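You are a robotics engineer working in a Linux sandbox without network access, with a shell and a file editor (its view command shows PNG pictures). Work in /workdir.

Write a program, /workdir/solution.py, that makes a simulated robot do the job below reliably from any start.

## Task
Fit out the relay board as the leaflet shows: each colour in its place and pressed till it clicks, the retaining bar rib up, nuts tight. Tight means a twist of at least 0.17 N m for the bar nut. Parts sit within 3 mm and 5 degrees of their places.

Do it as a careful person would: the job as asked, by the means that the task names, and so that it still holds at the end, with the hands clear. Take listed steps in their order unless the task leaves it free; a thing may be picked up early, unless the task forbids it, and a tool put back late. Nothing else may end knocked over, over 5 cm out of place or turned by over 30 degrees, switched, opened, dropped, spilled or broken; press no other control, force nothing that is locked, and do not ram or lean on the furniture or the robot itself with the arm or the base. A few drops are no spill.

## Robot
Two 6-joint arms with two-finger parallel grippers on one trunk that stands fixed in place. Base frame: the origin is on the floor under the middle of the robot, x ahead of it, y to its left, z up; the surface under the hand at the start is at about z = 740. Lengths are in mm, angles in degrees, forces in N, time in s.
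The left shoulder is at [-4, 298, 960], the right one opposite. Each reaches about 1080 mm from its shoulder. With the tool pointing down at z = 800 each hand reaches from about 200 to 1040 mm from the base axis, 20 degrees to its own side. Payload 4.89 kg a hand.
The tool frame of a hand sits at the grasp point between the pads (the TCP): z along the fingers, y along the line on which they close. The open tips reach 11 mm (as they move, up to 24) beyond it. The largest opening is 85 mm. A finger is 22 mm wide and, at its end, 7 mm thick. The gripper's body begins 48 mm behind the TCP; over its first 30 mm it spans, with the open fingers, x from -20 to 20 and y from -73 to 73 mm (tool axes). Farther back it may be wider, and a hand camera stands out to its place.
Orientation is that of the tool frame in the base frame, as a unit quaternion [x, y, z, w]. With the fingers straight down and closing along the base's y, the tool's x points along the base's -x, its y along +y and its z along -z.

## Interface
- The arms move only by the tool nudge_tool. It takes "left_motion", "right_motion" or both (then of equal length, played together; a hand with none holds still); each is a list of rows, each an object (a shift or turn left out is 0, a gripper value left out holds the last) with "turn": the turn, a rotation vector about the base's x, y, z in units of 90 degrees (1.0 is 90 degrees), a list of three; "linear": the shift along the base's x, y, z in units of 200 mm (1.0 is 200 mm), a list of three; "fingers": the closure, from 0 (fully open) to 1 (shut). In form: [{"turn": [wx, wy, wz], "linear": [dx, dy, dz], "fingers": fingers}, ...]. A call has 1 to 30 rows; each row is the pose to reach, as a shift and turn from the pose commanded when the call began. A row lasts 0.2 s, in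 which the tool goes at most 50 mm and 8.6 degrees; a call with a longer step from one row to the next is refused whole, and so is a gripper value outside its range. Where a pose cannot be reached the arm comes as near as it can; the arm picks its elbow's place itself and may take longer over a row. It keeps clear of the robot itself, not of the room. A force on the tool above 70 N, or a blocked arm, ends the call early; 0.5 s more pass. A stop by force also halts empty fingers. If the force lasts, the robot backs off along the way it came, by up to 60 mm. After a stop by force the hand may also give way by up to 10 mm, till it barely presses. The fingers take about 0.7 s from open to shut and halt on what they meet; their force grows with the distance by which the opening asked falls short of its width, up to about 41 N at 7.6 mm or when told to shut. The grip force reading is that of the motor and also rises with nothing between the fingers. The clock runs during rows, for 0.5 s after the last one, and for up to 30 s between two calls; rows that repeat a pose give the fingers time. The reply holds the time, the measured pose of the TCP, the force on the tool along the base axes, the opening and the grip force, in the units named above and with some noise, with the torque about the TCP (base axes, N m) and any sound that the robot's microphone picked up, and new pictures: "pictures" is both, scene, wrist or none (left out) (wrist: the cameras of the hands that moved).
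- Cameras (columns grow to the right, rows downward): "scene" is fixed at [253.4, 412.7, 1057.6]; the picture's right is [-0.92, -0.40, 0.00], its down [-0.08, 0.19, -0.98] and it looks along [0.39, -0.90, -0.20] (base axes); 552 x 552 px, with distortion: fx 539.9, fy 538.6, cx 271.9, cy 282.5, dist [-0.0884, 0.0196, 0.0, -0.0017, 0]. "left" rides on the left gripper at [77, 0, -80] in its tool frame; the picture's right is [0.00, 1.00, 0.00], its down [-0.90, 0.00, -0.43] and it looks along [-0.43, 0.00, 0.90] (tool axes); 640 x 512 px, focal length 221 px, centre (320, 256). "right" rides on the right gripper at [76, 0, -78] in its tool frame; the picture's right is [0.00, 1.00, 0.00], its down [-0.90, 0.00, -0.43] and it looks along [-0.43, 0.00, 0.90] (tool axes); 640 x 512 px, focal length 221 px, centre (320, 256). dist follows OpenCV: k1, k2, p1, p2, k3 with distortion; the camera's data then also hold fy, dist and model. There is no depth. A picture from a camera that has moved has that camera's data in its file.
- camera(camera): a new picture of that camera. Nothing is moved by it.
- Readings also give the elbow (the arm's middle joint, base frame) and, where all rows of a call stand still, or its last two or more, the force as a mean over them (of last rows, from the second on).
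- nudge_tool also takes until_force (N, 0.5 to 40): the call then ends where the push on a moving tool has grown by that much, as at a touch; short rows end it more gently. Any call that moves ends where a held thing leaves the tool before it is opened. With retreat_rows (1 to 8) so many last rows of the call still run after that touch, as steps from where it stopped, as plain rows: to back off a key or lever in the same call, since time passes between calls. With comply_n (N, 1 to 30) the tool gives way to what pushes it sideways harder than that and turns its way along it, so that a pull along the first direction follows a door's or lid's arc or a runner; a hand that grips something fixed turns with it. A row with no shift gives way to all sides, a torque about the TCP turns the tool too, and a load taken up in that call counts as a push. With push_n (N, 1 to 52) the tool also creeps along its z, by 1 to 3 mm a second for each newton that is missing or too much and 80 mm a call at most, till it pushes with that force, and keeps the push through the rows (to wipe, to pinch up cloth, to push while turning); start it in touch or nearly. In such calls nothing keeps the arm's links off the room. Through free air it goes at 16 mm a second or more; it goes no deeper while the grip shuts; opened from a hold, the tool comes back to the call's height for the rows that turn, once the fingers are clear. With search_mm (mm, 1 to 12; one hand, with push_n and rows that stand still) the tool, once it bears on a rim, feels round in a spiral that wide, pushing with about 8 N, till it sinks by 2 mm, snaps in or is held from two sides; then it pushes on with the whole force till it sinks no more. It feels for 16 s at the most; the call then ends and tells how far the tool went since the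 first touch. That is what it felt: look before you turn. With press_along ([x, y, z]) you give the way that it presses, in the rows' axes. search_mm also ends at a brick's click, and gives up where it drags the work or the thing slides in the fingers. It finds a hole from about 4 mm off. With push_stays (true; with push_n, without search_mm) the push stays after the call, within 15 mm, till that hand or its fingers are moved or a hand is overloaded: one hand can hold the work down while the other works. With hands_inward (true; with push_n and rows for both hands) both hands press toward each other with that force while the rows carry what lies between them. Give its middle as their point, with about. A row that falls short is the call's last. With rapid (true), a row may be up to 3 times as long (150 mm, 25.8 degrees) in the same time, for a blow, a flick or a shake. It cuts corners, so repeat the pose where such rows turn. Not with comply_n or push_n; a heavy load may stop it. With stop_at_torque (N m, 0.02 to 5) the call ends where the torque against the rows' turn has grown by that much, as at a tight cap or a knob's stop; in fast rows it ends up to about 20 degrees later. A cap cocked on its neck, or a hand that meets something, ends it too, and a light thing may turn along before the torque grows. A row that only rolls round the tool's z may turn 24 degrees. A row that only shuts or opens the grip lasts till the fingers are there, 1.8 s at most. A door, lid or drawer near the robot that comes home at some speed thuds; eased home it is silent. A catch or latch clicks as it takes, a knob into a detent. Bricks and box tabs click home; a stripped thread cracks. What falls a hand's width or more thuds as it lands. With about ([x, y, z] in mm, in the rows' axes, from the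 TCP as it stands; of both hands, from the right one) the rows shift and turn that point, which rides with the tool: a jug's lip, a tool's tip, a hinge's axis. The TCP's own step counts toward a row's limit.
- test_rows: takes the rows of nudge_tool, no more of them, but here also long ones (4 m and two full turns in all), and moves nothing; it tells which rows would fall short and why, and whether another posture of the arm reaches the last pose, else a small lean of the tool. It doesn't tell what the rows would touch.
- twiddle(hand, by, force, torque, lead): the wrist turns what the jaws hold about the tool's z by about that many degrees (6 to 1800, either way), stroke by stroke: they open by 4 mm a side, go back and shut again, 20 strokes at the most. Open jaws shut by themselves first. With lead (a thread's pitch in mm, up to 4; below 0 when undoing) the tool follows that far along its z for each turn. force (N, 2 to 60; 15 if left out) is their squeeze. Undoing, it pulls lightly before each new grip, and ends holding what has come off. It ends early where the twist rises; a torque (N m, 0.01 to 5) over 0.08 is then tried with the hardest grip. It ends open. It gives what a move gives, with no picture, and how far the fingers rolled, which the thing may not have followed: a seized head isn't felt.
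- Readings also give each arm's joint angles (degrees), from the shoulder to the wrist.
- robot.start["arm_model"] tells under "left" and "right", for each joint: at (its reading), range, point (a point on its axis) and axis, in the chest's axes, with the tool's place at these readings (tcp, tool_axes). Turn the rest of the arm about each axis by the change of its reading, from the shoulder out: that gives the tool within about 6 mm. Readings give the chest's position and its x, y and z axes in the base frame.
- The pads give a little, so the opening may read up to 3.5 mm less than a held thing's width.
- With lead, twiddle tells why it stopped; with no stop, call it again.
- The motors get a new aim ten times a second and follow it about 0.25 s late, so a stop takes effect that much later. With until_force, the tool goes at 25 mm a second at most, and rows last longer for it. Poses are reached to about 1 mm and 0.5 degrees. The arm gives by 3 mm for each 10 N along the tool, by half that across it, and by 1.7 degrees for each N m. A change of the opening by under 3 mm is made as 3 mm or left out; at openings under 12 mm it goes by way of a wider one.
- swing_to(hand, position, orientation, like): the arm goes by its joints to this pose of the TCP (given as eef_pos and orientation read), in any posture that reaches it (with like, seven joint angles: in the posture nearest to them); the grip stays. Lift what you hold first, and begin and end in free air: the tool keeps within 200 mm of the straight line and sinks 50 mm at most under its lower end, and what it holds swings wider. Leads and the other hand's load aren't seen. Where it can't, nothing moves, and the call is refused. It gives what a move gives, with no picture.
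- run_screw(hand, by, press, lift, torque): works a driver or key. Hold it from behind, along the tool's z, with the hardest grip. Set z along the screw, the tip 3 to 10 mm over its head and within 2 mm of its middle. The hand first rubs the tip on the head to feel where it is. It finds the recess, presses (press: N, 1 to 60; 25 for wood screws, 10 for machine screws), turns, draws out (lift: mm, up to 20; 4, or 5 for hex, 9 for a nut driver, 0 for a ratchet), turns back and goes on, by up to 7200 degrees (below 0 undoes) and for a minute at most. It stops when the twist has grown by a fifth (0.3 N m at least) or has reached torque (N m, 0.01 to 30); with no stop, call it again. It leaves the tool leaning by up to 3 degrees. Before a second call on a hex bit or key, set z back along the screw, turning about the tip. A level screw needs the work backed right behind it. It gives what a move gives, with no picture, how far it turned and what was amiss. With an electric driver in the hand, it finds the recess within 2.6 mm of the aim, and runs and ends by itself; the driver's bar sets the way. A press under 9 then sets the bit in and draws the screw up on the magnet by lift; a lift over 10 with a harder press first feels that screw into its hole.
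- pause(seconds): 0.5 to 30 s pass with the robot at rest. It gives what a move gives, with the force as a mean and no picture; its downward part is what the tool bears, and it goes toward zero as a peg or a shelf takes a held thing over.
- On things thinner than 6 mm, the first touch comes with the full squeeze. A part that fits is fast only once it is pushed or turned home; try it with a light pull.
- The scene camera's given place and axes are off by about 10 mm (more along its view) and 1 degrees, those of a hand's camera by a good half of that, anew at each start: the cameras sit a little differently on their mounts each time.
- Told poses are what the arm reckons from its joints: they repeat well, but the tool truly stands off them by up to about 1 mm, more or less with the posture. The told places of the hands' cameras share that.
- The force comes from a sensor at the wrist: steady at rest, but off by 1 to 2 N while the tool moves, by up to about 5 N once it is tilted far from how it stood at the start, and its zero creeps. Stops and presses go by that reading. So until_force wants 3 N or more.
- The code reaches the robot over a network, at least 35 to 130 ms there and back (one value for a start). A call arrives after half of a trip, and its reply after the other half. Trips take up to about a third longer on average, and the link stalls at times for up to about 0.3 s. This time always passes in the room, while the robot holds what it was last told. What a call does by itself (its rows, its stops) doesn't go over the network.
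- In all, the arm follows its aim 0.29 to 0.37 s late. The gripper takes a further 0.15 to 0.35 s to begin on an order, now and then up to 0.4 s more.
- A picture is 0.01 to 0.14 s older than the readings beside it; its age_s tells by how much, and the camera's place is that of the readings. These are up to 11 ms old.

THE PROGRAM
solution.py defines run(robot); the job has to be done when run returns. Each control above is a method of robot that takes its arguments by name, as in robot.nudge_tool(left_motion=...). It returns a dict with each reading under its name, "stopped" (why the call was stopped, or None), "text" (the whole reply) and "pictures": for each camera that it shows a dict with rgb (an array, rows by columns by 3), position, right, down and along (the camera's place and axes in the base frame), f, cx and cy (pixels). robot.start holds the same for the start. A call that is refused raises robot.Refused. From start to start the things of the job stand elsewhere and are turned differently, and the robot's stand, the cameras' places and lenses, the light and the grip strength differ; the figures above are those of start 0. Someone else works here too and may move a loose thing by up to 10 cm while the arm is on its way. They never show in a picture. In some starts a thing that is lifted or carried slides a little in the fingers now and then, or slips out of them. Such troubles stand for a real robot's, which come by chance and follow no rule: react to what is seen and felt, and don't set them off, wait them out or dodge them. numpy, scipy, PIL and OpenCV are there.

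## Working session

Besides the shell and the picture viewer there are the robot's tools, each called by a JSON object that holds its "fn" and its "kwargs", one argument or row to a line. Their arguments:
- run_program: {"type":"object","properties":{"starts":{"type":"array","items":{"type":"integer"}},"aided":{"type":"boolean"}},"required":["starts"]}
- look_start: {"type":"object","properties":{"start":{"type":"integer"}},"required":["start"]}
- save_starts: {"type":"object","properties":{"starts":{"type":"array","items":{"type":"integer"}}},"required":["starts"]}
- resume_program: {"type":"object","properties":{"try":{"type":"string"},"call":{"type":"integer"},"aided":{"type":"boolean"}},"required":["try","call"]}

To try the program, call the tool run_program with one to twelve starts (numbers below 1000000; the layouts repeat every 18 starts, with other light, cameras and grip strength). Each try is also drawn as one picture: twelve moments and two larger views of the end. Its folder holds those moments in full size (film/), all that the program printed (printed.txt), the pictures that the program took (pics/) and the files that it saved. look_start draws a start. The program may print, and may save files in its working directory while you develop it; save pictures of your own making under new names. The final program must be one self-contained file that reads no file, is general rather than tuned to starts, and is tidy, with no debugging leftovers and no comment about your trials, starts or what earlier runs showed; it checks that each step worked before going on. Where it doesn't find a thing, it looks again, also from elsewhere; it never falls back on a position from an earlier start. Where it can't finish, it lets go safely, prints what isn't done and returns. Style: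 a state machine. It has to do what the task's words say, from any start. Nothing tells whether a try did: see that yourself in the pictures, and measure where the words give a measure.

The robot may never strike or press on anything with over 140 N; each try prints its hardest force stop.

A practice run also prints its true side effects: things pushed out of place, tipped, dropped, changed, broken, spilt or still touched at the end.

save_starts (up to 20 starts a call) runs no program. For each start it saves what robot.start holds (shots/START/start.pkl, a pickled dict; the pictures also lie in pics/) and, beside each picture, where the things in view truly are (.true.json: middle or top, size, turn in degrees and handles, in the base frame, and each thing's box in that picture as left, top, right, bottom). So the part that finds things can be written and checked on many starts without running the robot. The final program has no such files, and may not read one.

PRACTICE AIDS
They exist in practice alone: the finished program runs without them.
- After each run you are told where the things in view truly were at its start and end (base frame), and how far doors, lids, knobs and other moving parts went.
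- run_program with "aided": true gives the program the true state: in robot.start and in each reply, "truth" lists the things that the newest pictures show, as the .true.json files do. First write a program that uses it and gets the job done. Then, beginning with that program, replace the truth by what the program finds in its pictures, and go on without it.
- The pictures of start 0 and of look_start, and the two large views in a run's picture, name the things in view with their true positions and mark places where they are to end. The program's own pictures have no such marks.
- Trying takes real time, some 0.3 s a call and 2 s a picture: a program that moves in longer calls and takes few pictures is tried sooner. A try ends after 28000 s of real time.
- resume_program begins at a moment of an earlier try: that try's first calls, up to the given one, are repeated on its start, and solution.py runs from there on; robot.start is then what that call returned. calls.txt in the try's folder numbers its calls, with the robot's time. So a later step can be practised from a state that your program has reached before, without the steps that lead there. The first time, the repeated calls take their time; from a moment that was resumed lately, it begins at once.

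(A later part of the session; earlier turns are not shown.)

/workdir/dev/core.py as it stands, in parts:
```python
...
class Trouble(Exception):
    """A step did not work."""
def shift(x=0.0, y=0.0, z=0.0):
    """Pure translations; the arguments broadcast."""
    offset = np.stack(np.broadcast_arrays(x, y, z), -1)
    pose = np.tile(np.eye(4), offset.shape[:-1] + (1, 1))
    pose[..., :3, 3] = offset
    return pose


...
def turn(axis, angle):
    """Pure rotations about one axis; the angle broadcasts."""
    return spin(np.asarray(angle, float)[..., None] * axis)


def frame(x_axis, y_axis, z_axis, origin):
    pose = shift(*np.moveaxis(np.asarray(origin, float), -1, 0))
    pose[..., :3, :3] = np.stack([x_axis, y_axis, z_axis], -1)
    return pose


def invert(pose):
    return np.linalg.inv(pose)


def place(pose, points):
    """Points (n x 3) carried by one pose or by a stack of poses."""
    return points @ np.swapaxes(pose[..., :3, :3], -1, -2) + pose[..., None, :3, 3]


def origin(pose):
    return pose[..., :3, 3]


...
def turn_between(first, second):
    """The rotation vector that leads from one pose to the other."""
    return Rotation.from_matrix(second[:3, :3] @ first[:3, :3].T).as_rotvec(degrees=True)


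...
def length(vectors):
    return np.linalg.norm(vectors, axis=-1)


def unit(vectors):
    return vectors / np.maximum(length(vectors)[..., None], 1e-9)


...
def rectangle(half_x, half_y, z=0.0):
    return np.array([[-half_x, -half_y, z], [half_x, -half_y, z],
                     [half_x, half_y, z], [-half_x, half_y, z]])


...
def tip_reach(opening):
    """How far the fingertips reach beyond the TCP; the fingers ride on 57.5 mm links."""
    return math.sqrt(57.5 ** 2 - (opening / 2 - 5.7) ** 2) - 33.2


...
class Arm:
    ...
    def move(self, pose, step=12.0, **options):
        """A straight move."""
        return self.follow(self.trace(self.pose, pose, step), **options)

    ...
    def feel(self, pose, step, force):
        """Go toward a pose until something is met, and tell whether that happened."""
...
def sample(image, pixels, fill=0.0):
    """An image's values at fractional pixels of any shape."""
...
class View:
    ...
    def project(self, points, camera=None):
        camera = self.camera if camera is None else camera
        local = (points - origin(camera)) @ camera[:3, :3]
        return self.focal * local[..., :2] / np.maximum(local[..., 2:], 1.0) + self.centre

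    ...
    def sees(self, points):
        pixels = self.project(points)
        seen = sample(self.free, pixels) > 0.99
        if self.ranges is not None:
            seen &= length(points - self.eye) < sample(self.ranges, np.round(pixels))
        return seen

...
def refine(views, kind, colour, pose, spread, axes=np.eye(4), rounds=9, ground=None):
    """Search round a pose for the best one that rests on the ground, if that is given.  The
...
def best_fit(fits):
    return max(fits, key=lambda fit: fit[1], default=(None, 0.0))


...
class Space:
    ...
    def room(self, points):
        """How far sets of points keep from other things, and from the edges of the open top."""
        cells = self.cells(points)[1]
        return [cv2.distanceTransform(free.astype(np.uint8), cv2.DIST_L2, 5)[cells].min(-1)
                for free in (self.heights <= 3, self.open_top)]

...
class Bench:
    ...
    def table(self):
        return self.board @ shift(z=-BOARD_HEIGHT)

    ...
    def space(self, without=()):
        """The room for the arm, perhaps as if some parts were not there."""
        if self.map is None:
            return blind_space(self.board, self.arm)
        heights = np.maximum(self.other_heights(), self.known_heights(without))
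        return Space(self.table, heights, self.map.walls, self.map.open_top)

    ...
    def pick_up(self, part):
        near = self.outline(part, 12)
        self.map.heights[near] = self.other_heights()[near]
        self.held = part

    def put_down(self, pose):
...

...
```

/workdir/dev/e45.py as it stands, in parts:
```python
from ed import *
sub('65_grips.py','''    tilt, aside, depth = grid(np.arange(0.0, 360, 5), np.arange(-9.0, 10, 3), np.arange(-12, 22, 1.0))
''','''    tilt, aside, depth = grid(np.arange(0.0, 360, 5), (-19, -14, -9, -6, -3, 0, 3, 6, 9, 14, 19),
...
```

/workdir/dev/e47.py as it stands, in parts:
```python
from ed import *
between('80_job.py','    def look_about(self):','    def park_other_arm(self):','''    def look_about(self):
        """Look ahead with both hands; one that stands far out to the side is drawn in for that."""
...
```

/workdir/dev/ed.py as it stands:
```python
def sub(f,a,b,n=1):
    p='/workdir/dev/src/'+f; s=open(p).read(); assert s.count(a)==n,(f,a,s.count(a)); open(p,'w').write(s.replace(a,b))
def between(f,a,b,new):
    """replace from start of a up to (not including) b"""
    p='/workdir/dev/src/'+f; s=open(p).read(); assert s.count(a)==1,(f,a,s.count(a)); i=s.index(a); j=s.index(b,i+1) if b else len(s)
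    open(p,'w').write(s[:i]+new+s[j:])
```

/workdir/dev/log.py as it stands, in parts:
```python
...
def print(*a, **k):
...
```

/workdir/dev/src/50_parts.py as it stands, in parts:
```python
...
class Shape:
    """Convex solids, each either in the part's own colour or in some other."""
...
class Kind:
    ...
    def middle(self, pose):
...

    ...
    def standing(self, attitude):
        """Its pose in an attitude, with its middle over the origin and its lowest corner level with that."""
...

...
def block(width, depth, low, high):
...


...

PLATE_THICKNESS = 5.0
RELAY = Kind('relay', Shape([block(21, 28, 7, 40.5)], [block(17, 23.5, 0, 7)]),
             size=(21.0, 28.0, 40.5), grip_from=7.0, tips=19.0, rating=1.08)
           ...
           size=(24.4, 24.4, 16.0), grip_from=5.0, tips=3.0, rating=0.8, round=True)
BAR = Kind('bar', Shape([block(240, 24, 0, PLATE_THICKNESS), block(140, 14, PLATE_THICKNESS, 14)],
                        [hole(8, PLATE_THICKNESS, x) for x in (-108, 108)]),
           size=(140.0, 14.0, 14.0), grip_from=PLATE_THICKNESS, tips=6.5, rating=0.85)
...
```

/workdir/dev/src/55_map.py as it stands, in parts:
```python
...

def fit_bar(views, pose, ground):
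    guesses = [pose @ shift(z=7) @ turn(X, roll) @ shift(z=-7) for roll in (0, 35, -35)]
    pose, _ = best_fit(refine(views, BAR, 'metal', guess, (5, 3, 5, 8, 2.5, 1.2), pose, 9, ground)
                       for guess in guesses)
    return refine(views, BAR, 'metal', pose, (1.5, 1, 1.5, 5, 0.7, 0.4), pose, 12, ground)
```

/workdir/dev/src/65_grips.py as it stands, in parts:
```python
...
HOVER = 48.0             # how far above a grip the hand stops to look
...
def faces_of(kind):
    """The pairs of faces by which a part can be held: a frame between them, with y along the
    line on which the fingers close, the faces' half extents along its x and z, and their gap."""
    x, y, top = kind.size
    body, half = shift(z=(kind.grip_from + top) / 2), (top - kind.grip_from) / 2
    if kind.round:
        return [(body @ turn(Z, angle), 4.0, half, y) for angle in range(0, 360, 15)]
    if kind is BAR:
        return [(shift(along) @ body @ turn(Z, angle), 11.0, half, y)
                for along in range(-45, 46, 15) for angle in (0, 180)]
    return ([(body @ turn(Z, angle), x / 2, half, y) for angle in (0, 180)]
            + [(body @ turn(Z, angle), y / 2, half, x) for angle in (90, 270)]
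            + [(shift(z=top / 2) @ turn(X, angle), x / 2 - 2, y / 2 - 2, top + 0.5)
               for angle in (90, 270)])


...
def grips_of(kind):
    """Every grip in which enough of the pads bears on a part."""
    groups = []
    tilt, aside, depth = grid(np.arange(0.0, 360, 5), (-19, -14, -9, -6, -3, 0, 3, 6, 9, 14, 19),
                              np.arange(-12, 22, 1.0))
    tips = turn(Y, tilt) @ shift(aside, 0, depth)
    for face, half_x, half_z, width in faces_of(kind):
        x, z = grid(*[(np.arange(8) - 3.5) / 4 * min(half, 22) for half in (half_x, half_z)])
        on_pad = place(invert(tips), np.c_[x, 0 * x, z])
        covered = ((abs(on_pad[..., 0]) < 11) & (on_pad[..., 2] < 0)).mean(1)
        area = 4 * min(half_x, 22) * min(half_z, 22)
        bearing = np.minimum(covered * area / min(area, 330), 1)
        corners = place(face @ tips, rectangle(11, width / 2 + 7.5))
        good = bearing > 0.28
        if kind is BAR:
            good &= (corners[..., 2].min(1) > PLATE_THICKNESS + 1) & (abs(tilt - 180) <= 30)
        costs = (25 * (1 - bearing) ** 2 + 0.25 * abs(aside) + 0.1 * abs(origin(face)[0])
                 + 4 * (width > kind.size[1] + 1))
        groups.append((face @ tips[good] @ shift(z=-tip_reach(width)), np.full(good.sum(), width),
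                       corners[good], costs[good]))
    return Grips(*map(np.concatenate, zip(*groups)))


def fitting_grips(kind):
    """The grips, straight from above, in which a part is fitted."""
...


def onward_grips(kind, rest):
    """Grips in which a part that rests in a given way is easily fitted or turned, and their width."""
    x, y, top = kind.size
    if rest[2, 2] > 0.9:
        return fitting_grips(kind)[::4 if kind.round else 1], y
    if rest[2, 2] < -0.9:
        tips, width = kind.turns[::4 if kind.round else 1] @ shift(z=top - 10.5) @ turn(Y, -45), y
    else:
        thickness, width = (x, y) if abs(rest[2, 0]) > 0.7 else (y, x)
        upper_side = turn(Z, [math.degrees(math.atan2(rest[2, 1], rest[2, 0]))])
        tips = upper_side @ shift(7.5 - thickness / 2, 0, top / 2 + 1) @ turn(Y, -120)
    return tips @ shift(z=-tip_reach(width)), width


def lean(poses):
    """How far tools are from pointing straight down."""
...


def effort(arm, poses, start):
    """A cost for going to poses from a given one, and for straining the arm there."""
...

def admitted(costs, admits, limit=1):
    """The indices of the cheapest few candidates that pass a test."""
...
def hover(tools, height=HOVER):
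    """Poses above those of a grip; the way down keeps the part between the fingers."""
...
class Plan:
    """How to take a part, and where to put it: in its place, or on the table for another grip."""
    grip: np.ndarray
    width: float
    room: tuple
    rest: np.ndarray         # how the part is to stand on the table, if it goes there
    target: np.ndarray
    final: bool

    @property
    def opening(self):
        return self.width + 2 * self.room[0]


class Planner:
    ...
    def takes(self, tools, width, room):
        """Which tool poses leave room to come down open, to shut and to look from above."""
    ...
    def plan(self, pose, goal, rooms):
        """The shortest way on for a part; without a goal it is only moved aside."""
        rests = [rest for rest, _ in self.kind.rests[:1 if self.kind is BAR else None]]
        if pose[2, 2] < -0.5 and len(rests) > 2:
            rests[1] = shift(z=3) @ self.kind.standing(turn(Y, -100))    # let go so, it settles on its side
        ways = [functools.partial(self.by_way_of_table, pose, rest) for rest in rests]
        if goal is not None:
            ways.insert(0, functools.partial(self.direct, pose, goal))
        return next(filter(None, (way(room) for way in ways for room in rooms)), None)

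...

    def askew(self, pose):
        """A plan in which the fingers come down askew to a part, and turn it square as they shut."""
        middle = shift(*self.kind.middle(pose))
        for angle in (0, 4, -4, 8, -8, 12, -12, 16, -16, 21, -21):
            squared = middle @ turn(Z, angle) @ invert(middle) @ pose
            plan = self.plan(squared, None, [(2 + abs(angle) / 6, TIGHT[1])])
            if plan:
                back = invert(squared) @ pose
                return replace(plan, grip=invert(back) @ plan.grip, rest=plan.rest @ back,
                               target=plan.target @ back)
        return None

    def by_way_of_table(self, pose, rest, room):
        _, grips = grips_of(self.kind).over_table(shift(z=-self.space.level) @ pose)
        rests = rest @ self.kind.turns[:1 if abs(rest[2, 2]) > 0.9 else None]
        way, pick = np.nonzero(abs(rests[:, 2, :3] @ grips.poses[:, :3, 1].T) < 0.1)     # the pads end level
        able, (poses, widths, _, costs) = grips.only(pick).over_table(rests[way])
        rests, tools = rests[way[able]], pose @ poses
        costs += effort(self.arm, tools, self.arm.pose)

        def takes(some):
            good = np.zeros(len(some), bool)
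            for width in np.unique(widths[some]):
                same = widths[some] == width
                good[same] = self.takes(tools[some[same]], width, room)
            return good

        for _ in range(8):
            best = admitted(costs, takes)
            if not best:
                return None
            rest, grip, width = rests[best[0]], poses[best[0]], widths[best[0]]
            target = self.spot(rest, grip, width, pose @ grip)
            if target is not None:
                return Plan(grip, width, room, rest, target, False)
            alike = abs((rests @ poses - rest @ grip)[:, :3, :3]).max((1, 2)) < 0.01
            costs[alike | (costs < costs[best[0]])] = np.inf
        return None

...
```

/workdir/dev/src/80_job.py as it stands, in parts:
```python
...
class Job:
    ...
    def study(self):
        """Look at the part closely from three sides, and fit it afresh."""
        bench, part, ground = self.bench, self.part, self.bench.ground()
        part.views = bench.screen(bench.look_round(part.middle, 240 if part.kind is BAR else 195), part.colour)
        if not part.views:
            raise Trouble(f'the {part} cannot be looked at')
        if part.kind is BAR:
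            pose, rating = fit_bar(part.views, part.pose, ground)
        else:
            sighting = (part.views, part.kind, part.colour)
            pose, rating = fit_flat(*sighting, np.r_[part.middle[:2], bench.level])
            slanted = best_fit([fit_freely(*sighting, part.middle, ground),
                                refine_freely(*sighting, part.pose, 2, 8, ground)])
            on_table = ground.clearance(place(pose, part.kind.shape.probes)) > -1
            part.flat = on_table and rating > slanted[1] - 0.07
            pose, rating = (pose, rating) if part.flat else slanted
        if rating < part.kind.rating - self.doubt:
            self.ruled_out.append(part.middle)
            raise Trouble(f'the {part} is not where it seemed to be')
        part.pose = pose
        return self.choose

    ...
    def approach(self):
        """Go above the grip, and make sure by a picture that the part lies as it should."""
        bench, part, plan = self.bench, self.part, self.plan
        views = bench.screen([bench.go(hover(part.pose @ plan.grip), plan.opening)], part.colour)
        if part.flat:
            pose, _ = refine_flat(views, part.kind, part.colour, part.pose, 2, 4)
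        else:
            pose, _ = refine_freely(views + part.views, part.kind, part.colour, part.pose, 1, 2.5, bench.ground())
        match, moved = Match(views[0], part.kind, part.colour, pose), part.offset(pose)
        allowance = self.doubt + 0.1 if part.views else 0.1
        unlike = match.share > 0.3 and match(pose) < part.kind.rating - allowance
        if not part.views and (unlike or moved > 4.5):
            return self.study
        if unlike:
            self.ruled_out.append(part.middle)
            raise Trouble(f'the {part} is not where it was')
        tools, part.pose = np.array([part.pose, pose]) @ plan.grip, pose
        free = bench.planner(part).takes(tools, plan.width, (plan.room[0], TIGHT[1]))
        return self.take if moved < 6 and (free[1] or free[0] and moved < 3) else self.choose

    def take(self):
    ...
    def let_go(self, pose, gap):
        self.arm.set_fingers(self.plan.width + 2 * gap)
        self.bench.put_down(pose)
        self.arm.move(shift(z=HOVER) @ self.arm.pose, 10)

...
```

```bash
cd /workdir/runs; grep -B9 -A10 "RAISED" 035_start256/log.txt | cut -c1-170; echo; grep -B6 -A9 "take RAISED" 035_start257/log.txt | cut -c1-170
```

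```text
  231.2 approach [ 760.4 -160.6  816. ] op 44.0 [1.5s #61]
  248.6    fit_flat blue relay v22 0.08 at [125.7 148.3  14. ] z-row [0.0, 1.0, 0.0] err [  8.2 -54.1   3.6]
  248.6    fit_freely blue relay v22 0.93 at [109.4 199.6  13.5] z-row [1.0, -0.01, -0.06] err [-8.2 -2.8  3.1]
  248.6 study flat False [10.9s #64]
  248.6 choose [ 761.  -182.8  865.3] op 85.2 [12.8s #64]
  284.4    fit_flat blue relay v25 1.37 at [117.  203.   10.5] z-row [1.0, 0.0, 0.0] err [-0.6  0.6  0.1]
  284.4    fit_freely blue relay v25 1.37 at [116.9 203.   10.6] z-row [1.0, -0.0, 0.0] err [-0.7  0.6  0.2]
  284.4 study flat True [11.6s #67]
  284.4 choose [ 745.8 -118.   865.2] op 85.2 [17.6s #67]
  284.4 make_room RAISED Trouble('there is no way to take the blue relay') call 67
  284.4 PRINT make_room: there is no way to take the blue relay
  316.0 recover [ 745.9 -118.   865.1] op 85.2 [0.0s #68]
  332.4    find_stray blue relay v28 1.32 at [128.8  63.7  10.8] z-row [1.0, 0.01, 0.0] err [-0.7  1.3  0.3]
  332.4 search [733.2 -96.7 917.7] op 85.2 [11.0s #71]
  332.4 choose [733.2 -96.7 917.7] op 85.2 [0.0s #71]
  354.8    fit_flat blue relay v31 1.34 at [128.9  63.1  10.5] z-row [1.0, 0.0, 0.0] err [-0.5  0.7  0.1]
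  354.8    fit_freely blue relay v31 1.34 at [128.9  63.2  10.7] z-row [1.0, 0.01, 0.0] err [-0.5  0.8  0.2]
  354.8 study flat True [11.2s #74]
  354.8 choose blue relay at [129.  63.  10.] up 0.0 w28 gap8 lean 30>60 to [ 60. 260.] up 1 [1.2s #74]
  365.3    refine approach relay v34 1.35 shift [0.3 0.9 0. ] turn [ 0.  -0.   0.4] err [-0.2  1.6  0.1]

 1672.6 check TILT black nut 0 [804.0, 820.0] [0.8s #475]
 1672.6 PRINT done: black nut on the left stud
 1672.6 tick_off [ 872.  -201.8  876.9] op 36.5 [0.0s #475]
 1672.6 choose black nut at [-127. -278.    8.] up 1.0 w24 gap8 lean 10>10 to [-100. -260.] up 1 [5.4s #475]
 1682.3    refine approach nut v69 1.16 shift [-0.6 -0.3  0. ] turn [0. 0. 0.] err [-0.8 -0.1  0.1]
 1682.3 approach [ 705.8 -588.1  816.6] op 41.2 [1.5s #476]
 1692.7 take RAISED Trouble('the fingers shut to 0 mm, not on the black nut') call 480
 1692.7 PRINT take: the fingers shut to 0 mm, not on the black nut
 1697.4 recover [ 704.5 -588.8  850.1] op 41.2 [0.0s #482]
 1710.7    find_stray black nut v70 1.18 at [ -61.9 -293.4    8.1] z-row [-0.0, -0.01, 1.0] err [-0.7  0.1  0.2]
 1710.7 search [ 697.5 -580.8  919.8] op 85.1 [7.9s #485]
 1710.7 choose [ 697.5 -580.8  919.8] op 85.1 [0.0s #485]
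 1729.8    fit_flat black nut v73 1.18 at [ -61.6 -293.2    8. ] z-row [0.0, 0.0, 1.0] err [-0.4  0.3  0.1]
 1729.8    fit_freely black nut v73 1.18 at [ -61.6 -293.1    8.1] z-row [-0.0, 0.0, 1.0] err [-0.4  0.4  0.2]
 1729.8 study flat True [6.9s #488]
 1729.8 choose black nut at [ -62. -293.    8.] up 1.0 w24 gap8 lean 10>10 to [ -60. -260.] up 1 [3.0s #488]
```

```bash
cd /workdir/dev; cat > e48.py <<'E'
from ed import *
between('55_map.py','def fit_bar(views, pose, ground):',None,'''def fit_bar(views, pose, ground):
    """The best pose of the bar near a given one, rolled any way, and its rating."""
    along = pose[:3, 0]
    across = unit(np.cross(Z, along))
    plate = shift(z=PLATE_THICKNESS / 2)
    level = frame(along, across, np.cross(along, across), origin(pose @ plate))

    def fitted(guess, spread, rounds):
        pose, rating = refine(views, BAR, 'metal', guess, spread, guess, rounds, ground)
        return pose, rating - 0.5 * wrong_side_up(views, pose)

    fits = [fitted(pose, (5, 3, 5, 8, 2.5, 1.2), 9)]
    for rolls in ((0, 35, -35), (119, -119, 180)):
        guesses = [level @ turn(X, roll) @ invert(plate) for roll in rolls]
        fits += [fitted(guess, (5, 3, 5, 8, 2.5, 1.2), 9) for guess in guesses
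                 if length(turn_between(guess, pose)) > 5]
        fits.append(fitted(best_fit(fits)[0], (1.5, 1, 1.5, 5, 0.7, 0.4), 12))
        if fits[-1][1] > BAR.rating + 0.1:
            return fits[-1]
    return best_fit(fits)


def wrong_side_up(views, pose):
    """Whether views belie a pose of the bar: the rib draws lines along it, and its underside is plain."""
    x, y = np.meshgrid(np.arange(-60.0, 61, 3), np.arange(-8.0, 9))
    belied = []
    for view in views:
        facing = unit(view.eye - origin(pose)) @ pose[:3, 2]
        points = place(pose, np.stack([x, y, 0 * x + PLATE_THICKNESS * (facing > 0)], -1))
        tones = sample(view.tones().mean(-1), view.project(points))[:, view.sees(points).all(0)]
        if abs(facing) > 0.7 and tones.shape[1] > 8:
            lined = abs(np.median(2 * tones[2:-2] - tones[4:] - tones[:-4], 1)).max() > 0.02
            belied.append(lined != (facing > 0))
    return bool(belied) and all(belied)
''')
sub('65_grips.py','''        return [(shift(along) @ body @ turn(Z, angle), 11.0, half, y)
                for along in range(-45, 46, 15) for angle in (0, 180)]
''','''        rib, edges = (body, half, y), (shift(z=5) @ turn(X, 180), 5.0, BAR_WIDTH)
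        flats = [(shift(z=top / 2) @ turn(X, angle), y / 2, top) for angle in (90, 270)]
        return [(shift(along) @ face @ turn(Z, angle), 11.0, half, gap)
                for face, half, gap in [rib, edges] + flats
                for along in range(-45, 46, 15) for angle in (0, 180)]
''')
sub('65_grips.py','''        corners = place(face @ tips, rectangle(11, width / 2 + 7.5))
        good = bearing > 0.28
        if kind is BAR:
            good &= (corners[..., 2].min(1) > PLATE_THICKNESS + 1) & (abs(tilt - 180) <= 30)
''','''        corners = place(tips, rectangle(11, width / 2 + 7.5))
        good = bearing > 0.28
        if kind is BAR:
            good &= (corners[..., 2].min(1) > 1 - half_z) & (abs(tilt - 180) <= 30)
''')
sub('65_grips.py','''                       corners[good], costs[good]))''','''                       place(face, corners[good]), costs[good]))''')
sub('65_grips.py','''def onward_grips(kind, rest):
    """Grips in which a part that rests in a given way is easily fitted or turned, and their width."""
    x, y, top = kind.size
''','''def tipping_grips(progress):
    """Where the shut fingers are on the bar as it lay rib down, when they begin to tip it (0) and
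    when they have done (1): their edge bears on the plate beside the rib, and follows it round."""
    path = shift(0, 20.5 + 10 * progress, 9 * progress - tip_reach(0))
    return np.concatenate([BAR.turns @ path @ turn(Z, angle) for angle in (90, -90)])


def ways_to_rest(kind, pose):
    """How a part that lies in a pose may be let go on the table, the handiest way first."""
    if kind is BAR:
        return [kind.standing(turn(X, roll)) for roll in (0, 55, 180)]   # from 55 it settles rib up
    rests = [rest for rest, _ in kind.rests]
    if pose[2, 2] < -0.5 and len(rests) > 2:
        rests[1] = shift(z=3) @ kind.standing(turn(Y, -100))             # it settles on its side
    return rests


def onward_grips(kind, rest):
    """Grips in which a part that rests in a given way is easily fitted or turned, and their width."""
    x, y, top = kind.size
    if kind is BAR:
        upright = invert(rest) @ kind.rests[0][0]
        return (upright @ fitting_grips(kind), y) if rest[2, 2] > 0 else (tipping_grips(1), 0.0)
''')
between('65_grips.py','''        rests = [rest for rest, _ in self.kind.rests[:1 if''','''        return next(filter(None''','''        ways = [functools.partial(self.by_way_of_table, pose, rest) for rest in ways_to_rest(self.kind, pose)]
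        if goal is not None:
            rib_down = self.kind is BAR and pose[2, 2] < 0
            ways.insert(0, functools.partial(self.tipping, pose) if rib_down
                        else functools.partial(self.direct, pose, goal))
''')
sub('65_grips.py','''    def askew(self, pose):''','''    def tipping(self, pose, room):
        """A plan to tip the bar onto its side, where it lies rib down on bare table."""
        grips, ends = tipping_grips(0), pose @ tipping_grips(1)
        if lean(ends[0]) > 6 or BAR.middle(pose)[2] > self.space.level + 10:
            return None
        sides = np.sign(origin(grips)[:, 1])
        targets = pose @ shift(0, 11 * sides, 3) @ turn(X, 61 * sides)
        costs = effort(self.arm, ends, self.arm.pose)
        costs[self.space.room(place(targets, BAR.shape.surface))[0] < 2 * room[1]] = np.inf
        for k in admitted(costs, lambda some: self.takes(ends[some], 0, room)
                          & self.takes(pose @ grips[some], 0, room)):
            return Plan(grips[k], 0.0, (0.0, room[1]), None, targets[k], False, invert(pose) @ ends[k])
        return None

    def askew(self, pose):''')
sub('65_grips.py','''    final: bool

''','''    final: bool
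    stroke: np.ndarray = None        # if the part is only tipped: where the shut fingers go from the grip

''')
sub('65_grips.py','''        way, pick = np.nonzero(abs(rests[:, 2, :3] @ grips.poses[:, :3, 1].T) < 0.1)     # the pads end level
''','''        slopes = abs(rests[:, 2, :3] @ grips.poses[:, :3, 1].T)          # of the line between the pads
        way, pick = np.nonzero(slopes < (0.7 if self.kind is BAR else 0.1))
''')
sub('50_parts.py','PLATE_THICKNESS = 5.0\n','BAR_WIDTH, PLATE_THICKNESS = 24.0, 5.0\n')
sub('50_parts.py','''Shape([block(240, 24, 0, PLATE_THICKNESS), block(140''','''Shape([block(240, BAR_WIDTH, 0, PLATE_THICKNESS), block(140''')
sub('80_job.py','''        return self.take if moved < 6 and (free[1] or free[0] and moved < 3) else self.choose
''','''        if moved < 6 and (free[1] or free[0] and moved < 3):
            return self.take if plan.stroke is None else self.tip_over
        return self.choose

    def tip_over(self):
        """Tip the bar, which lies rib down, onto its side with the shut fingers."""
        arm, part, plan = self.arm, self.part, self.plan
        tool = part.pose @ plan.grip
        if arm.feel(hover(tool, 5), 4, 6):
            raise Trouble(f'the fingers met something above the {part}')
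        arm.feel(hover(tool, -2), 0.5, 3)
        arm.feel(part.pose @ plan.stroke, 1, 20)
        self.bench.pick_up(part)
        self.bench.put_down(plan.target)
        arm.move(hover(arm.pose), 10)
        return self.choose
''')
sub('80_job.py','''        self.arm.move(shift(z=HOVER) @ self.arm.pose, 10)''','''        self.arm.move(hover(self.arm.pose), 10)''')
sub('80_job.py','''        if rating < part.kind.rating - self.doubt:
            self.ruled_out.append(part.middle)
''','''        another = any(length(other.middle - part.kind.middle(pose)) < 10 for other in bench.loose if other is not part)
        if another or rating < part.kind.rating - self.doubt:
            self.ruled_out.append(part.middle)
''')
E
./py e48.py && ./build.sh && cat > t38.py <<'E'
from data import *
# check the geometry of tipping
pose=BAR.standing(turn(X,180))
g=tipping_grips(0)
for k in range(4):
    s=np.sign(origin(g)[k,1])
    for ang in (61,-61):
        t=pose@shift(0,11*s,3)@turn(X,ang*s)
        print(k,origin(pose@g[k]),'roll',np.degrees(np.arctan2(t[2,1],t[2,2])).round(),'middle',BAR.middle(t),'lowest',place(t,BAR.shape.corners)[:,2].min().round(1))
    piv=np.array([0,7*s,14]); 
    for ang in (61,-61):
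        t=pose@shift(*piv)@turn(X,ang*s)@shift(*-piv); print('   exact',ang,origin(invert(pose)@t),place(t,BAR.shape.corners)[:,2].min().round(1),BAR.middle(t))
    if k==1: break
print(len(grips_of(BAR).poses))
E
./py t38.py
```

```text
0 [  0.   -20.5   38.02] roll -119.0 middle [ 0.   -4.9   7.62] lowest -1.9
0 [  0.   -20.5   38.02] roll 119.0 middle [  0.   -17.1    7.62] lowest -1.9
   exact 61 [ 0.   15.85  1.09] -0.0 [ 0.   -9.75  9.53]
   exact -61 [ 0.   -8.64 13.34] -12.3 [ 0.    2.54 -2.72]
1 [-0.   20.5  38.02] roll 119.0 middle [0.   4.9  7.62] lowest -1.9
1 [-0.   20.5  38.02] roll -119.0 middle [ 0.   17.1   7.62] lowest -1.9
   exact 61 [  0.   -15.85   1.09] -0.0 [0.   9.75 9.53]
   exact -61 [ 0.    8.64 13.34] -12.3 [ 0.   -2.54 -2.72]
20076
```

```bash
cd /workdir; ls; ls dev dev/src bak; wc -l dev/src/*.py solution.py; cat dev/build.sh; cat dev/ed.py
```

```text
bak
data
dev
pics
runs
shots
solution.py
start0
bak:
src_01
src_02
src_03
src_04
src_05
src_06
src_07
src_08
src_09
src_10

dev:
barset.py
base.py
bg.py
board0.pkl
build.sh
cal.py
cal2.py
cal3.py
collect.py
core.py
data.py
dbg.py
dbg2.py
det.py
det2.py
e40.py
e41.py
e42.py
e43.py
e44.py
e45.py
e46.py
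e47.py
e48.py
early.py
ed.py
exp_common.py
fitboard.py
lg.sh
log.py
mc.py
mem.py
mont.py
plan_test.py
py
rebuild.py
rv.py
shots.py
showmap.py
slides.py
slips.py
src
stress.py
stuck.py
t1.py
t10.py
t11.py
t12.py
t13.py
t14.py
t15.py
t2.py
t20.py
t21.py
t22.py
t23.py
t24.py
t25.py
t26.py
t27.py
t28.py
t29.py
t3.py
t30.py
t31.py
t32.py
t33.py
t34.py
t35.py
t36.py
t37.py
t38.py
t4.py
t5.py
t6.py
t7.py
t8.py
t9.py
tilts.py
v.py

dev/src:
10_geometry.py
20_arm.py
30_view.py
40_board.py
45_colour.py
50_parts.py
52_fit.py
55_map.py
60_plan.py
65_grips.py
70_bench.py
80_job.py
   126 dev/src/10_geometry.py
   219 dev/src/20_arm.py
    98 dev/src/30_view.py
   146 dev/src/40_board.py
    47 dev/src/45_colour.py
   154 dev/src/50_parts.py
   130 dev/src/52_fit.py
   242 dev/src/55_map.py
   125 dev/src/60_plan.py
   278 dev/src/65_grips.py
   238 dev/src/70_bench.py
   512 dev/src/80_job.py
  2315 solution.py
  4630 total
#!/bin/bash
# usage: build.sh [extra.py]   -> solution.py (with the extra appended) and dev/core.py
cd /workdir
cat dev/src/*.py > dev/core.py
cat dev/core.py "$@" > solution.py
def sub(f,a,b,n=1):
    p='/workdir/dev/src/'+f; s=open(p).read(); assert s.count(a)==n,(f,a,s.count(a)); open(p,'w').write(s.replace(a,b))
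def between(f,a,b,new):
    """replace from start of a up to (not including) b"""
    p='/workdir/dev/src/'+f; s=open(p).read(); assert s.count(a)==1,(f,a,s.count(a)); i=s.index(a); j=s.index(b,i+1) if b else len(s)
    open(p,'w').write(s[:i]+new+s[j:])
```

```bash
cd /workdir; cat dev/src/10_geometry.py dev/src/20_arm.py
```

```text
"""Fit out the relay board as its leaflet shows.

One arm does the job and the other is parked.  The board is found first and serves to calibrate
the hand camera.  The table is then surveyed, and a state machine takes the leaflet's steps in
their order: look at the part, stand it up on a free spot if it needs that, take it from above,
fit it, and check the result.  Lengths are in mm and angles in degrees; poses are 4 x 4 matrices.
"""
import collections
import functools
import itertools
import math
from dataclasses import dataclass, field, replace
from typing import NamedTuple

import cv2
import numpy as np
from scipy import ndimage
from scipy.optimize import least_squares
from scipy.spatial.transform import Rotation


# ---------------------------------------------------------------------------------- geometry

X, Y, Z = np.eye(3)


class Trouble(Exception):
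    """A step did not work."""


def shift(x=0.0, y=0.0, z=0.0):
    """Pure translations; the arguments broadcast."""
    offset = np.stack(np.broadcast_arrays(x, y, z), -1)
    pose = np.tile(np.eye(4), offset.shape[:-1] + (1, 1))
    pose[..., :3, 3] = offset
    return pose


def spin(vector):
    """Pure rotations from rotation vectors."""
    vector = np.asarray(vector, float)
    pose = np.tile(np.eye(4), vector.shape[:-1] + (1, 1))
    matrix = Rotation.from_rotvec(vector.reshape(-1, 3), degrees=True).as_matrix()
    pose[..., :3, :3] = matrix.reshape(vector.shape[:-1] + (3, 3))
    return pose


def turn(axis, angle):
    """Pure rotations about one axis; the angle broadcasts."""
    return spin(np.asarray(angle, float)[..., None] * axis)


def frame(x_axis, y_axis, z_axis, origin):
    pose = shift(*np.moveaxis(np.asarray(origin, float), -1, 0))
    pose[..., :3, :3] = np.stack([x_axis, y_axis, z_axis], -1)
    return pose


def invert(pose):
    return np.linalg.inv(pose)


def place(pose, points):
    """Points (n x 3) carried by one pose or by a stack of poses."""
    return points @ np.swapaxes(pose[..., :3, :3], -1, -2) + pose[..., None, :3, 3]


def origin(pose):
    return pose[..., :3, 3]


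def heading(pose):
    return np.degrees(np.arctan2(pose[..., 1, 0], pose[..., 0, 0]))


def turn_between(first, second):
    """The rotation vector that leads from one pose to the other."""
    return Rotation.from_matrix(second[:3, :3] @ first[:3, :3].T).as_rotvec(degrees=True)


def wrap(angle):
    return (angle + 180) % 360 - 180


def length(vectors):
    return np.linalg.norm(vectors, axis=-1)


def unit(vectors):
    return vectors / np.maximum(length(vectors)[..., None], 1e-9)


def dot(first, second):
    return (first * second).sum(-1)


def grid(*axes):
    """Every combination of the given values, as one array for each axis."""
    return [axis.ravel() for axis in np.meshgrid(*axes, indexing='ij')]


def rectangle(half_x, half_y, z=0.0):
    return np.array([[-half_x, -half_y, z], [half_x, -half_y, z],
                     [half_x, half_y, z], [-half_x, half_y, z]])


def circle(radius, z=0.0, sides=20):
    angles = np.arange(sides) * 2 * np.pi / sides
    return np.c_[radius * np.cos(angles), radius * np.sin(angles), np.full(sides, z)]


def skin(first, second, spacing):
    """Points all over the convex solid that lies between two matching outlines."""
    def line(a, b):
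        return np.linspace(a, b, math.ceil(length(b - a).max() / spacing) + 1)

    patches = [line(line(first[k - 1], first[k]), np.linspace(
        second[k - 1], second[k], len(line(first[k - 1], first[k])))) for k in range(len(first))]
    for outline in (first, second):
        rim = np.vstack([line(outline[k - 1], outline[k]) for k in range(len(outline))])
        patches.append(line(rim, np.broadcast_to(outline.mean(0), rim.shape)))
    points = np.vstack([patch.reshape(-1, 3) for patch in patches])
    return points[np.unique(np.round(points / (0.6 * spacing)), axis=0, return_index=True)[1]]


DOWN = turn(Y, 180.0)


# -------------------------------------------------------------------------------------- arms

FULL_OPENING = 85.0
SHOULDER_BULK = ((0, 153), (260, 230))   # balls that the wrist keeps out of: how far down, and radius


def tip_reach(opening):
    """How far the fingertips reach beyond the TCP; the fingers ride on 57.5 mm links."""
    return math.sqrt(57.5 ** 2 - (opening / 2 - 5.7) ** 2) - 33.2


def finger_solids(opening):
    """The pads and their backs, each as the two outlines that it lies between."""
    inner, tip = opening / 2, tip_reach(opening)

    def section(half_x, near, far, z):
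        return rectangle(half_x, (far - near) / 2, z) + Y * (inner + (near + far) / 2)

    solids = [(section(11, 0, 7.5, tip), section(11, 0, 7.5, tip - 38)),
              (section(8, 5, 8, tip - 14), section(13.5, 2, 20, tip - 42))]
    return solids + [(a * [1, -1, 1], b * [1, -1, 1]) for a, b in solids]


def body_solids(opening):
    """The finger links, the gripper's body and the plug of its lead."""
    inner, tip = opening / 2, tip_reach(opening)
    link = (rectangle(19.5, 15.5, tip - 41) + Y * (inner + 16.5), rectangle(19.5, 30, -90) + Y * 39)
    return [link, (link[0] * [1, -1, 1], link[1] * [1, -1, 1]),
            (rectangle(20, 30, -48), rectangle(30, 36, -78)),
            (circle(39, -78, 12), circle(40, -150, 12)),
            (rectangle(14, 15, -82) - 43 * X, rectangle(14, 15, -122) - 43 * X)]


def camera_solid():
    """The hand camera's case, with room for how differently it may sit."""
    seat = shift(77, 0, -80) @ turn(Y, -25.5)
    return place(seat, rectangle(15, 15, 2)), place(seat, rectangle(15, 15, -38))


@functools.cache
def hand_points(opening):
    """Points all over the fingers, and all over the rest of the hand."""
    return (np.vstack([skin(*solid, 2.5) for solid in finger_solids(opening)]),
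            np.vstack([skin(*solid, 8.0) for solid in body_solids(opening) + [camera_solid()]]))


class Arm:
    """One arm: its kinematics, its last readings and its motion."""

    def __init__(self, robot, hand):
        self.robot, self.hand = robot, hand
        model = robot.start['arm_model'][hand]
        points, axes = np.array(model['point']), np.array(model['axis'])
        self.chest = frame(*np.array(robot.start['chest axes']), robot.start['chest position'])
        self.side = 1.0 if hand == 'right' else -1.0
        self.shoulder = place(self.chest, points[:1])[0]
        self.upper_arm = length(np.cross(points[3] - points[1], axes[1]))
        self.forearm = length(np.cross(points[4] - points[3], axes[1]))
        self.wrist_width = (points[5] - points[4]) @ axes[1]
        self.wrist_length = length(np.cross(points[6] - points[5], axes[6]))
        self.tool_length = (np.array(model['tcp']) - points[5]) @ np.array(model['tool_axes'][2])
        self.offset = (points[5] - points[0]) @ axes[1]
        self.limits = np.array(model['range'])[[0, 1, 3, 4, 5, 6]] + [3.0, -3.0]
        self.limits[2, 0], self.limits[4] = -20.0, (22.0, 146.0)
        self.missed = []         # poses that the arm has fallen short of
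        self.heard_snap = False
        self.read(robot.start)
        picture = robot.start['pictures'][hand]
        camera = frame(picture['right'], picture['down'], picture['along'], picture['position'])
        self.told_mount = invert(self.pose) @ camera
        self.mount = self.told_mount.copy()

    # readings

    def read(self, reply):
        self.reply = reply
        self.pose = shift(*reply[self.hand + '_eef_pos'])
        self.pose[:3, :3] = Rotation.from_quat(reply[self.hand + '_orientation']).as_matrix()
        self.opening = reply[self.hand + '_opening']
        self.heard_snap |= any(line.startswith('heard') and 'snap' in line
                               for line in reply.get('text', '').splitlines())
        return reply

    def view(self):
        """The hand camera's picture in the last reply."""
        picture = self.reply['pictures'][self.hand]
        axes = np.c_[picture['right'], picture['down'], picture['along']]
        tool = self.pose.copy()
        tool[:3, :3] = Rotation.from_matrix(axes @ self.told_mount[:3, :3].T).as_matrix()
        return View(picture, tool, self.mount, self.opening)

    # kinematics

    def wrist_axes(self, position, direction):
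        """The wrist's centre, the axis of the pitch joints and the axis of joint 5."""
        centre = position - self.tool_length * direction
        out = centre - self.shoulder
        radius = np.maximum(length(out[..., :2]), abs(self.offset) + 1)
        bearing = np.arctan2(out[..., 1], out[..., 0]) - np.arcsin(self.offset / radius)
        pitch_axis = np.stack([-np.sin(bearing), np.cos(bearing), 0 * bearing], -1)
        return centre, pitch_axis, unit(np.cross(pitch_axis, direction))

    def solve(self, pose, slack=0.0):
        """Joint angles, whether the arm can take them, and points along the links.  Poses that are
        only passed through are given some slack, so that there is a way back from any pose."""
        direction = pose[..., :3, 2]
        centre, pitch_axis, back = self.wrist_axes(origin(pose), direction)
        ahead = np.cross(pitch_axis, Z)
        wrist_2 = centre + self.wrist_length * back
        wrist_1 = wrist_2 - self.wrist_width * pitch_axis
        out, up = dot(wrist_1 - self.shoulder, ahead), (wrist_1 - self.shoulder)[..., 2]
        cosine = (out ** 2 + up ** 2 - self.upper_arm ** 2 - self.forearm ** 2) / (
            2 * self.upper_arm * self.forearm)
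        bend = np.arccos(np.clip(cosine, -1, 1))
        lift = np.arctan2(out, up) - np.arctan2(
            self.forearm * np.sin(bend), self.upper_arm + self.forearm * np.cos(bend))
        roll = np.arctan2(dot(np.cross(back, pose[..., :3, 0]), direction),
                          dot(back, pose[..., :3, 0]))
        joints = np.degrees(np.stack([
            self.side * np.arctan2(ahead[..., 1], ahead[..., 0]), lift, bend,
            lift + bend + np.arctan2(-back[..., 2], -dot(back, ahead)),
            np.arccos(np.clip(self.side * dot(pitch_axis, direction), -1, 1)),
            self.side * roll], -1))
        elbow = wrist_1 - self.forearm * (np.sin(lift + bend)[..., None] * ahead
                                          + np.cos(lift + bend)[..., None] * Z)
        ends = [(elbow, wrist_1 + 25 * unit(wrist_1 - elbow), 9),
                (wrist_1 - 45 * self.side * pitch_axis, wrist_2, 5),
                (wrist_2 + 30 * back, centre - 10 * back, 5),
                (centre - 45 * direction, centre + 70 * direction, 4)]
        links = np.concatenate([np.linspace(*link, axis=-2) for link in ends], -2)
        good = (((joints > self.limits[:, 0] - slack) & (joints < self.limits[:, 1] + slack)).all(-1)
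                & (np.hypot(out, up) < self.upper_arm + self.forearm - 1 + slack))
        for drop, radius in SHOULDER_BULK:
            good &= length(links[..., 9:, :] - self.shoulder + drop * Z).min(-1) > radius - slack
        for missed in () if slack else self.missed:
            good &= (abs(pose - missed)[..., :3, :] > [0.2, 0.2, 0.2, 40]).any((-1, -2))
        return joints, good, links

    def blend(self, first, second, fractions):
        """Poses between two poses: straight for the TCP, and even for the last joint."""
        t = np.asarray(fractions, float)[:, None]
        position = origin(first) * (1 - t) + origin(second) * t
        axis = np.cross(first[:3, 2], second[:3, 2])
        angle = math.degrees(math.atan2(length(axis), first[:3, 2] @ second[:3, 2]))
        direction = turn(unit(axis), angle * t[:, 0])[:, :3, :3] @ first[:3, 2]
        rolls = self.solve(np.array([first, second]))[0][:, 5]
        roll = np.radians(self.side * (rolls[0] * (1 - t) + rolls[1] * t))
        back = self.wrist_axes(position, direction)[2]
        x_axis = np.cos(roll) * back + np.sin(roll) * np.cross(direction, back)
        return frame(x_axis, np.cross(direction, x_axis), direction, position)

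    def trace(self, first, second, step, angle=7.5):
        """The poses after the first up to the second, in steps no longer than those given."""
        fine = self.blend(first, second, np.linspace(0, 1, 13))
        sweep = 12 * max(length(turn_between(a, b)) for a, b in zip(fine, fine[1:]))
        count = max(math.ceil(max(length(origin(second) - origin(first)) / step, sweep / angle)), 1)
        return self.blend(first, second, np.arange(1, count + 1) / count)

    # motion

    def call(self, poses, fingers=None, **options):
        """One call of nudge_tool; the poses count from the pose that was last read."""
        rows = [{'linear': ((origin(pose) - origin(self.pose)) / 200).tolist(),
                 'turn': (turn_between(self.pose, pose) / 90).tolist()} for pose in poses]
        if fingers is not None:
            rows = [dict(row, fingers=fingers) for row in rows]
        return self.read(self.robot.nudge_tool(**{self.hand + '_motion': rows}, **options))

    def make_sure_of(self, pose):
        if length(origin(self.pose) - origin(pose)) > 9 or length(turn_between(self.pose, pose)) > 6:
            self.missed.append(pose)
            raise Trouble('a move fell short')

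    def follow(self, poses, opening=None, look=False):
        """Go through poses, a row for each.  With look, come to rest and return a view."""
        poses = list(poses) + [poses[-1]] * (2 if look else 0)
        fingers = None if opening is None else closure(opening)
        while poses:
            count = len(poses) if len(poses) <= 23 else min(22, len(poses) - 4)
            batch, poses = poses[:count], poses[count:]
            options = {'pictures': 'wrist'} if look and not poses else {}
            reply = self.call(batch, fingers, **options)
            if reply['stopped']:
                raise Trouble('a move was stopped: ' + reply['stopped'])
            self.make_sure_of(batch[-1])
        return self.view() if look else None

    def move(self, pose, step=12.0, **options):
        """A straight move."""
        return self.follow(self.trace(self.pose, pose, step), **options)

    def set_fingers(self, opening):
        self.call([self.pose] * 3, closure(opening))

    def feel(self, pose, step, force):
        """Go toward a pose until something is met, and tell whether that happened."""
        poses = self.trace(self.pose, pose, max(step, length(origin(pose) - origin(self.pose)) / 29))
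        stop = self.call(poses, until_force=force)['stopped']
        if stop and 'force on the tool changed' not in stop:
            raise Trouble('a move was stopped: ' + stop)
        if not stop:
            self.make_sure_of(pose)
        return bool(stop)

    def feel_round(self, width, force):
        """Feel round in a spiral for the way in, and follow it down till a force bears."""
        self.call([self.pose] * 5, push_n=force, press_along=[0, 0, -1], search_mm=width)

    def twiddle(self, angle, torque, lead):
        """Turn a nut stroke by stroke.  Tell whether the twist rose to the torque, and how far it went."""
        reply = self.read(self.robot.twiddle(hand=self.hand, by=angle, force=15, torque=torque, lead=lead))
        return 'rose to the torque' in (reply['stopped'] or ''), reply.get('fingers rolled', 0.0)


def closure(opening):
    return float(np.interp(opening, [0, 17.1, 27.9, 42, 63.9, FULL_OPENING],
                           [1, 0.8, 0.67, 0.5, 0.25, 0]))
```

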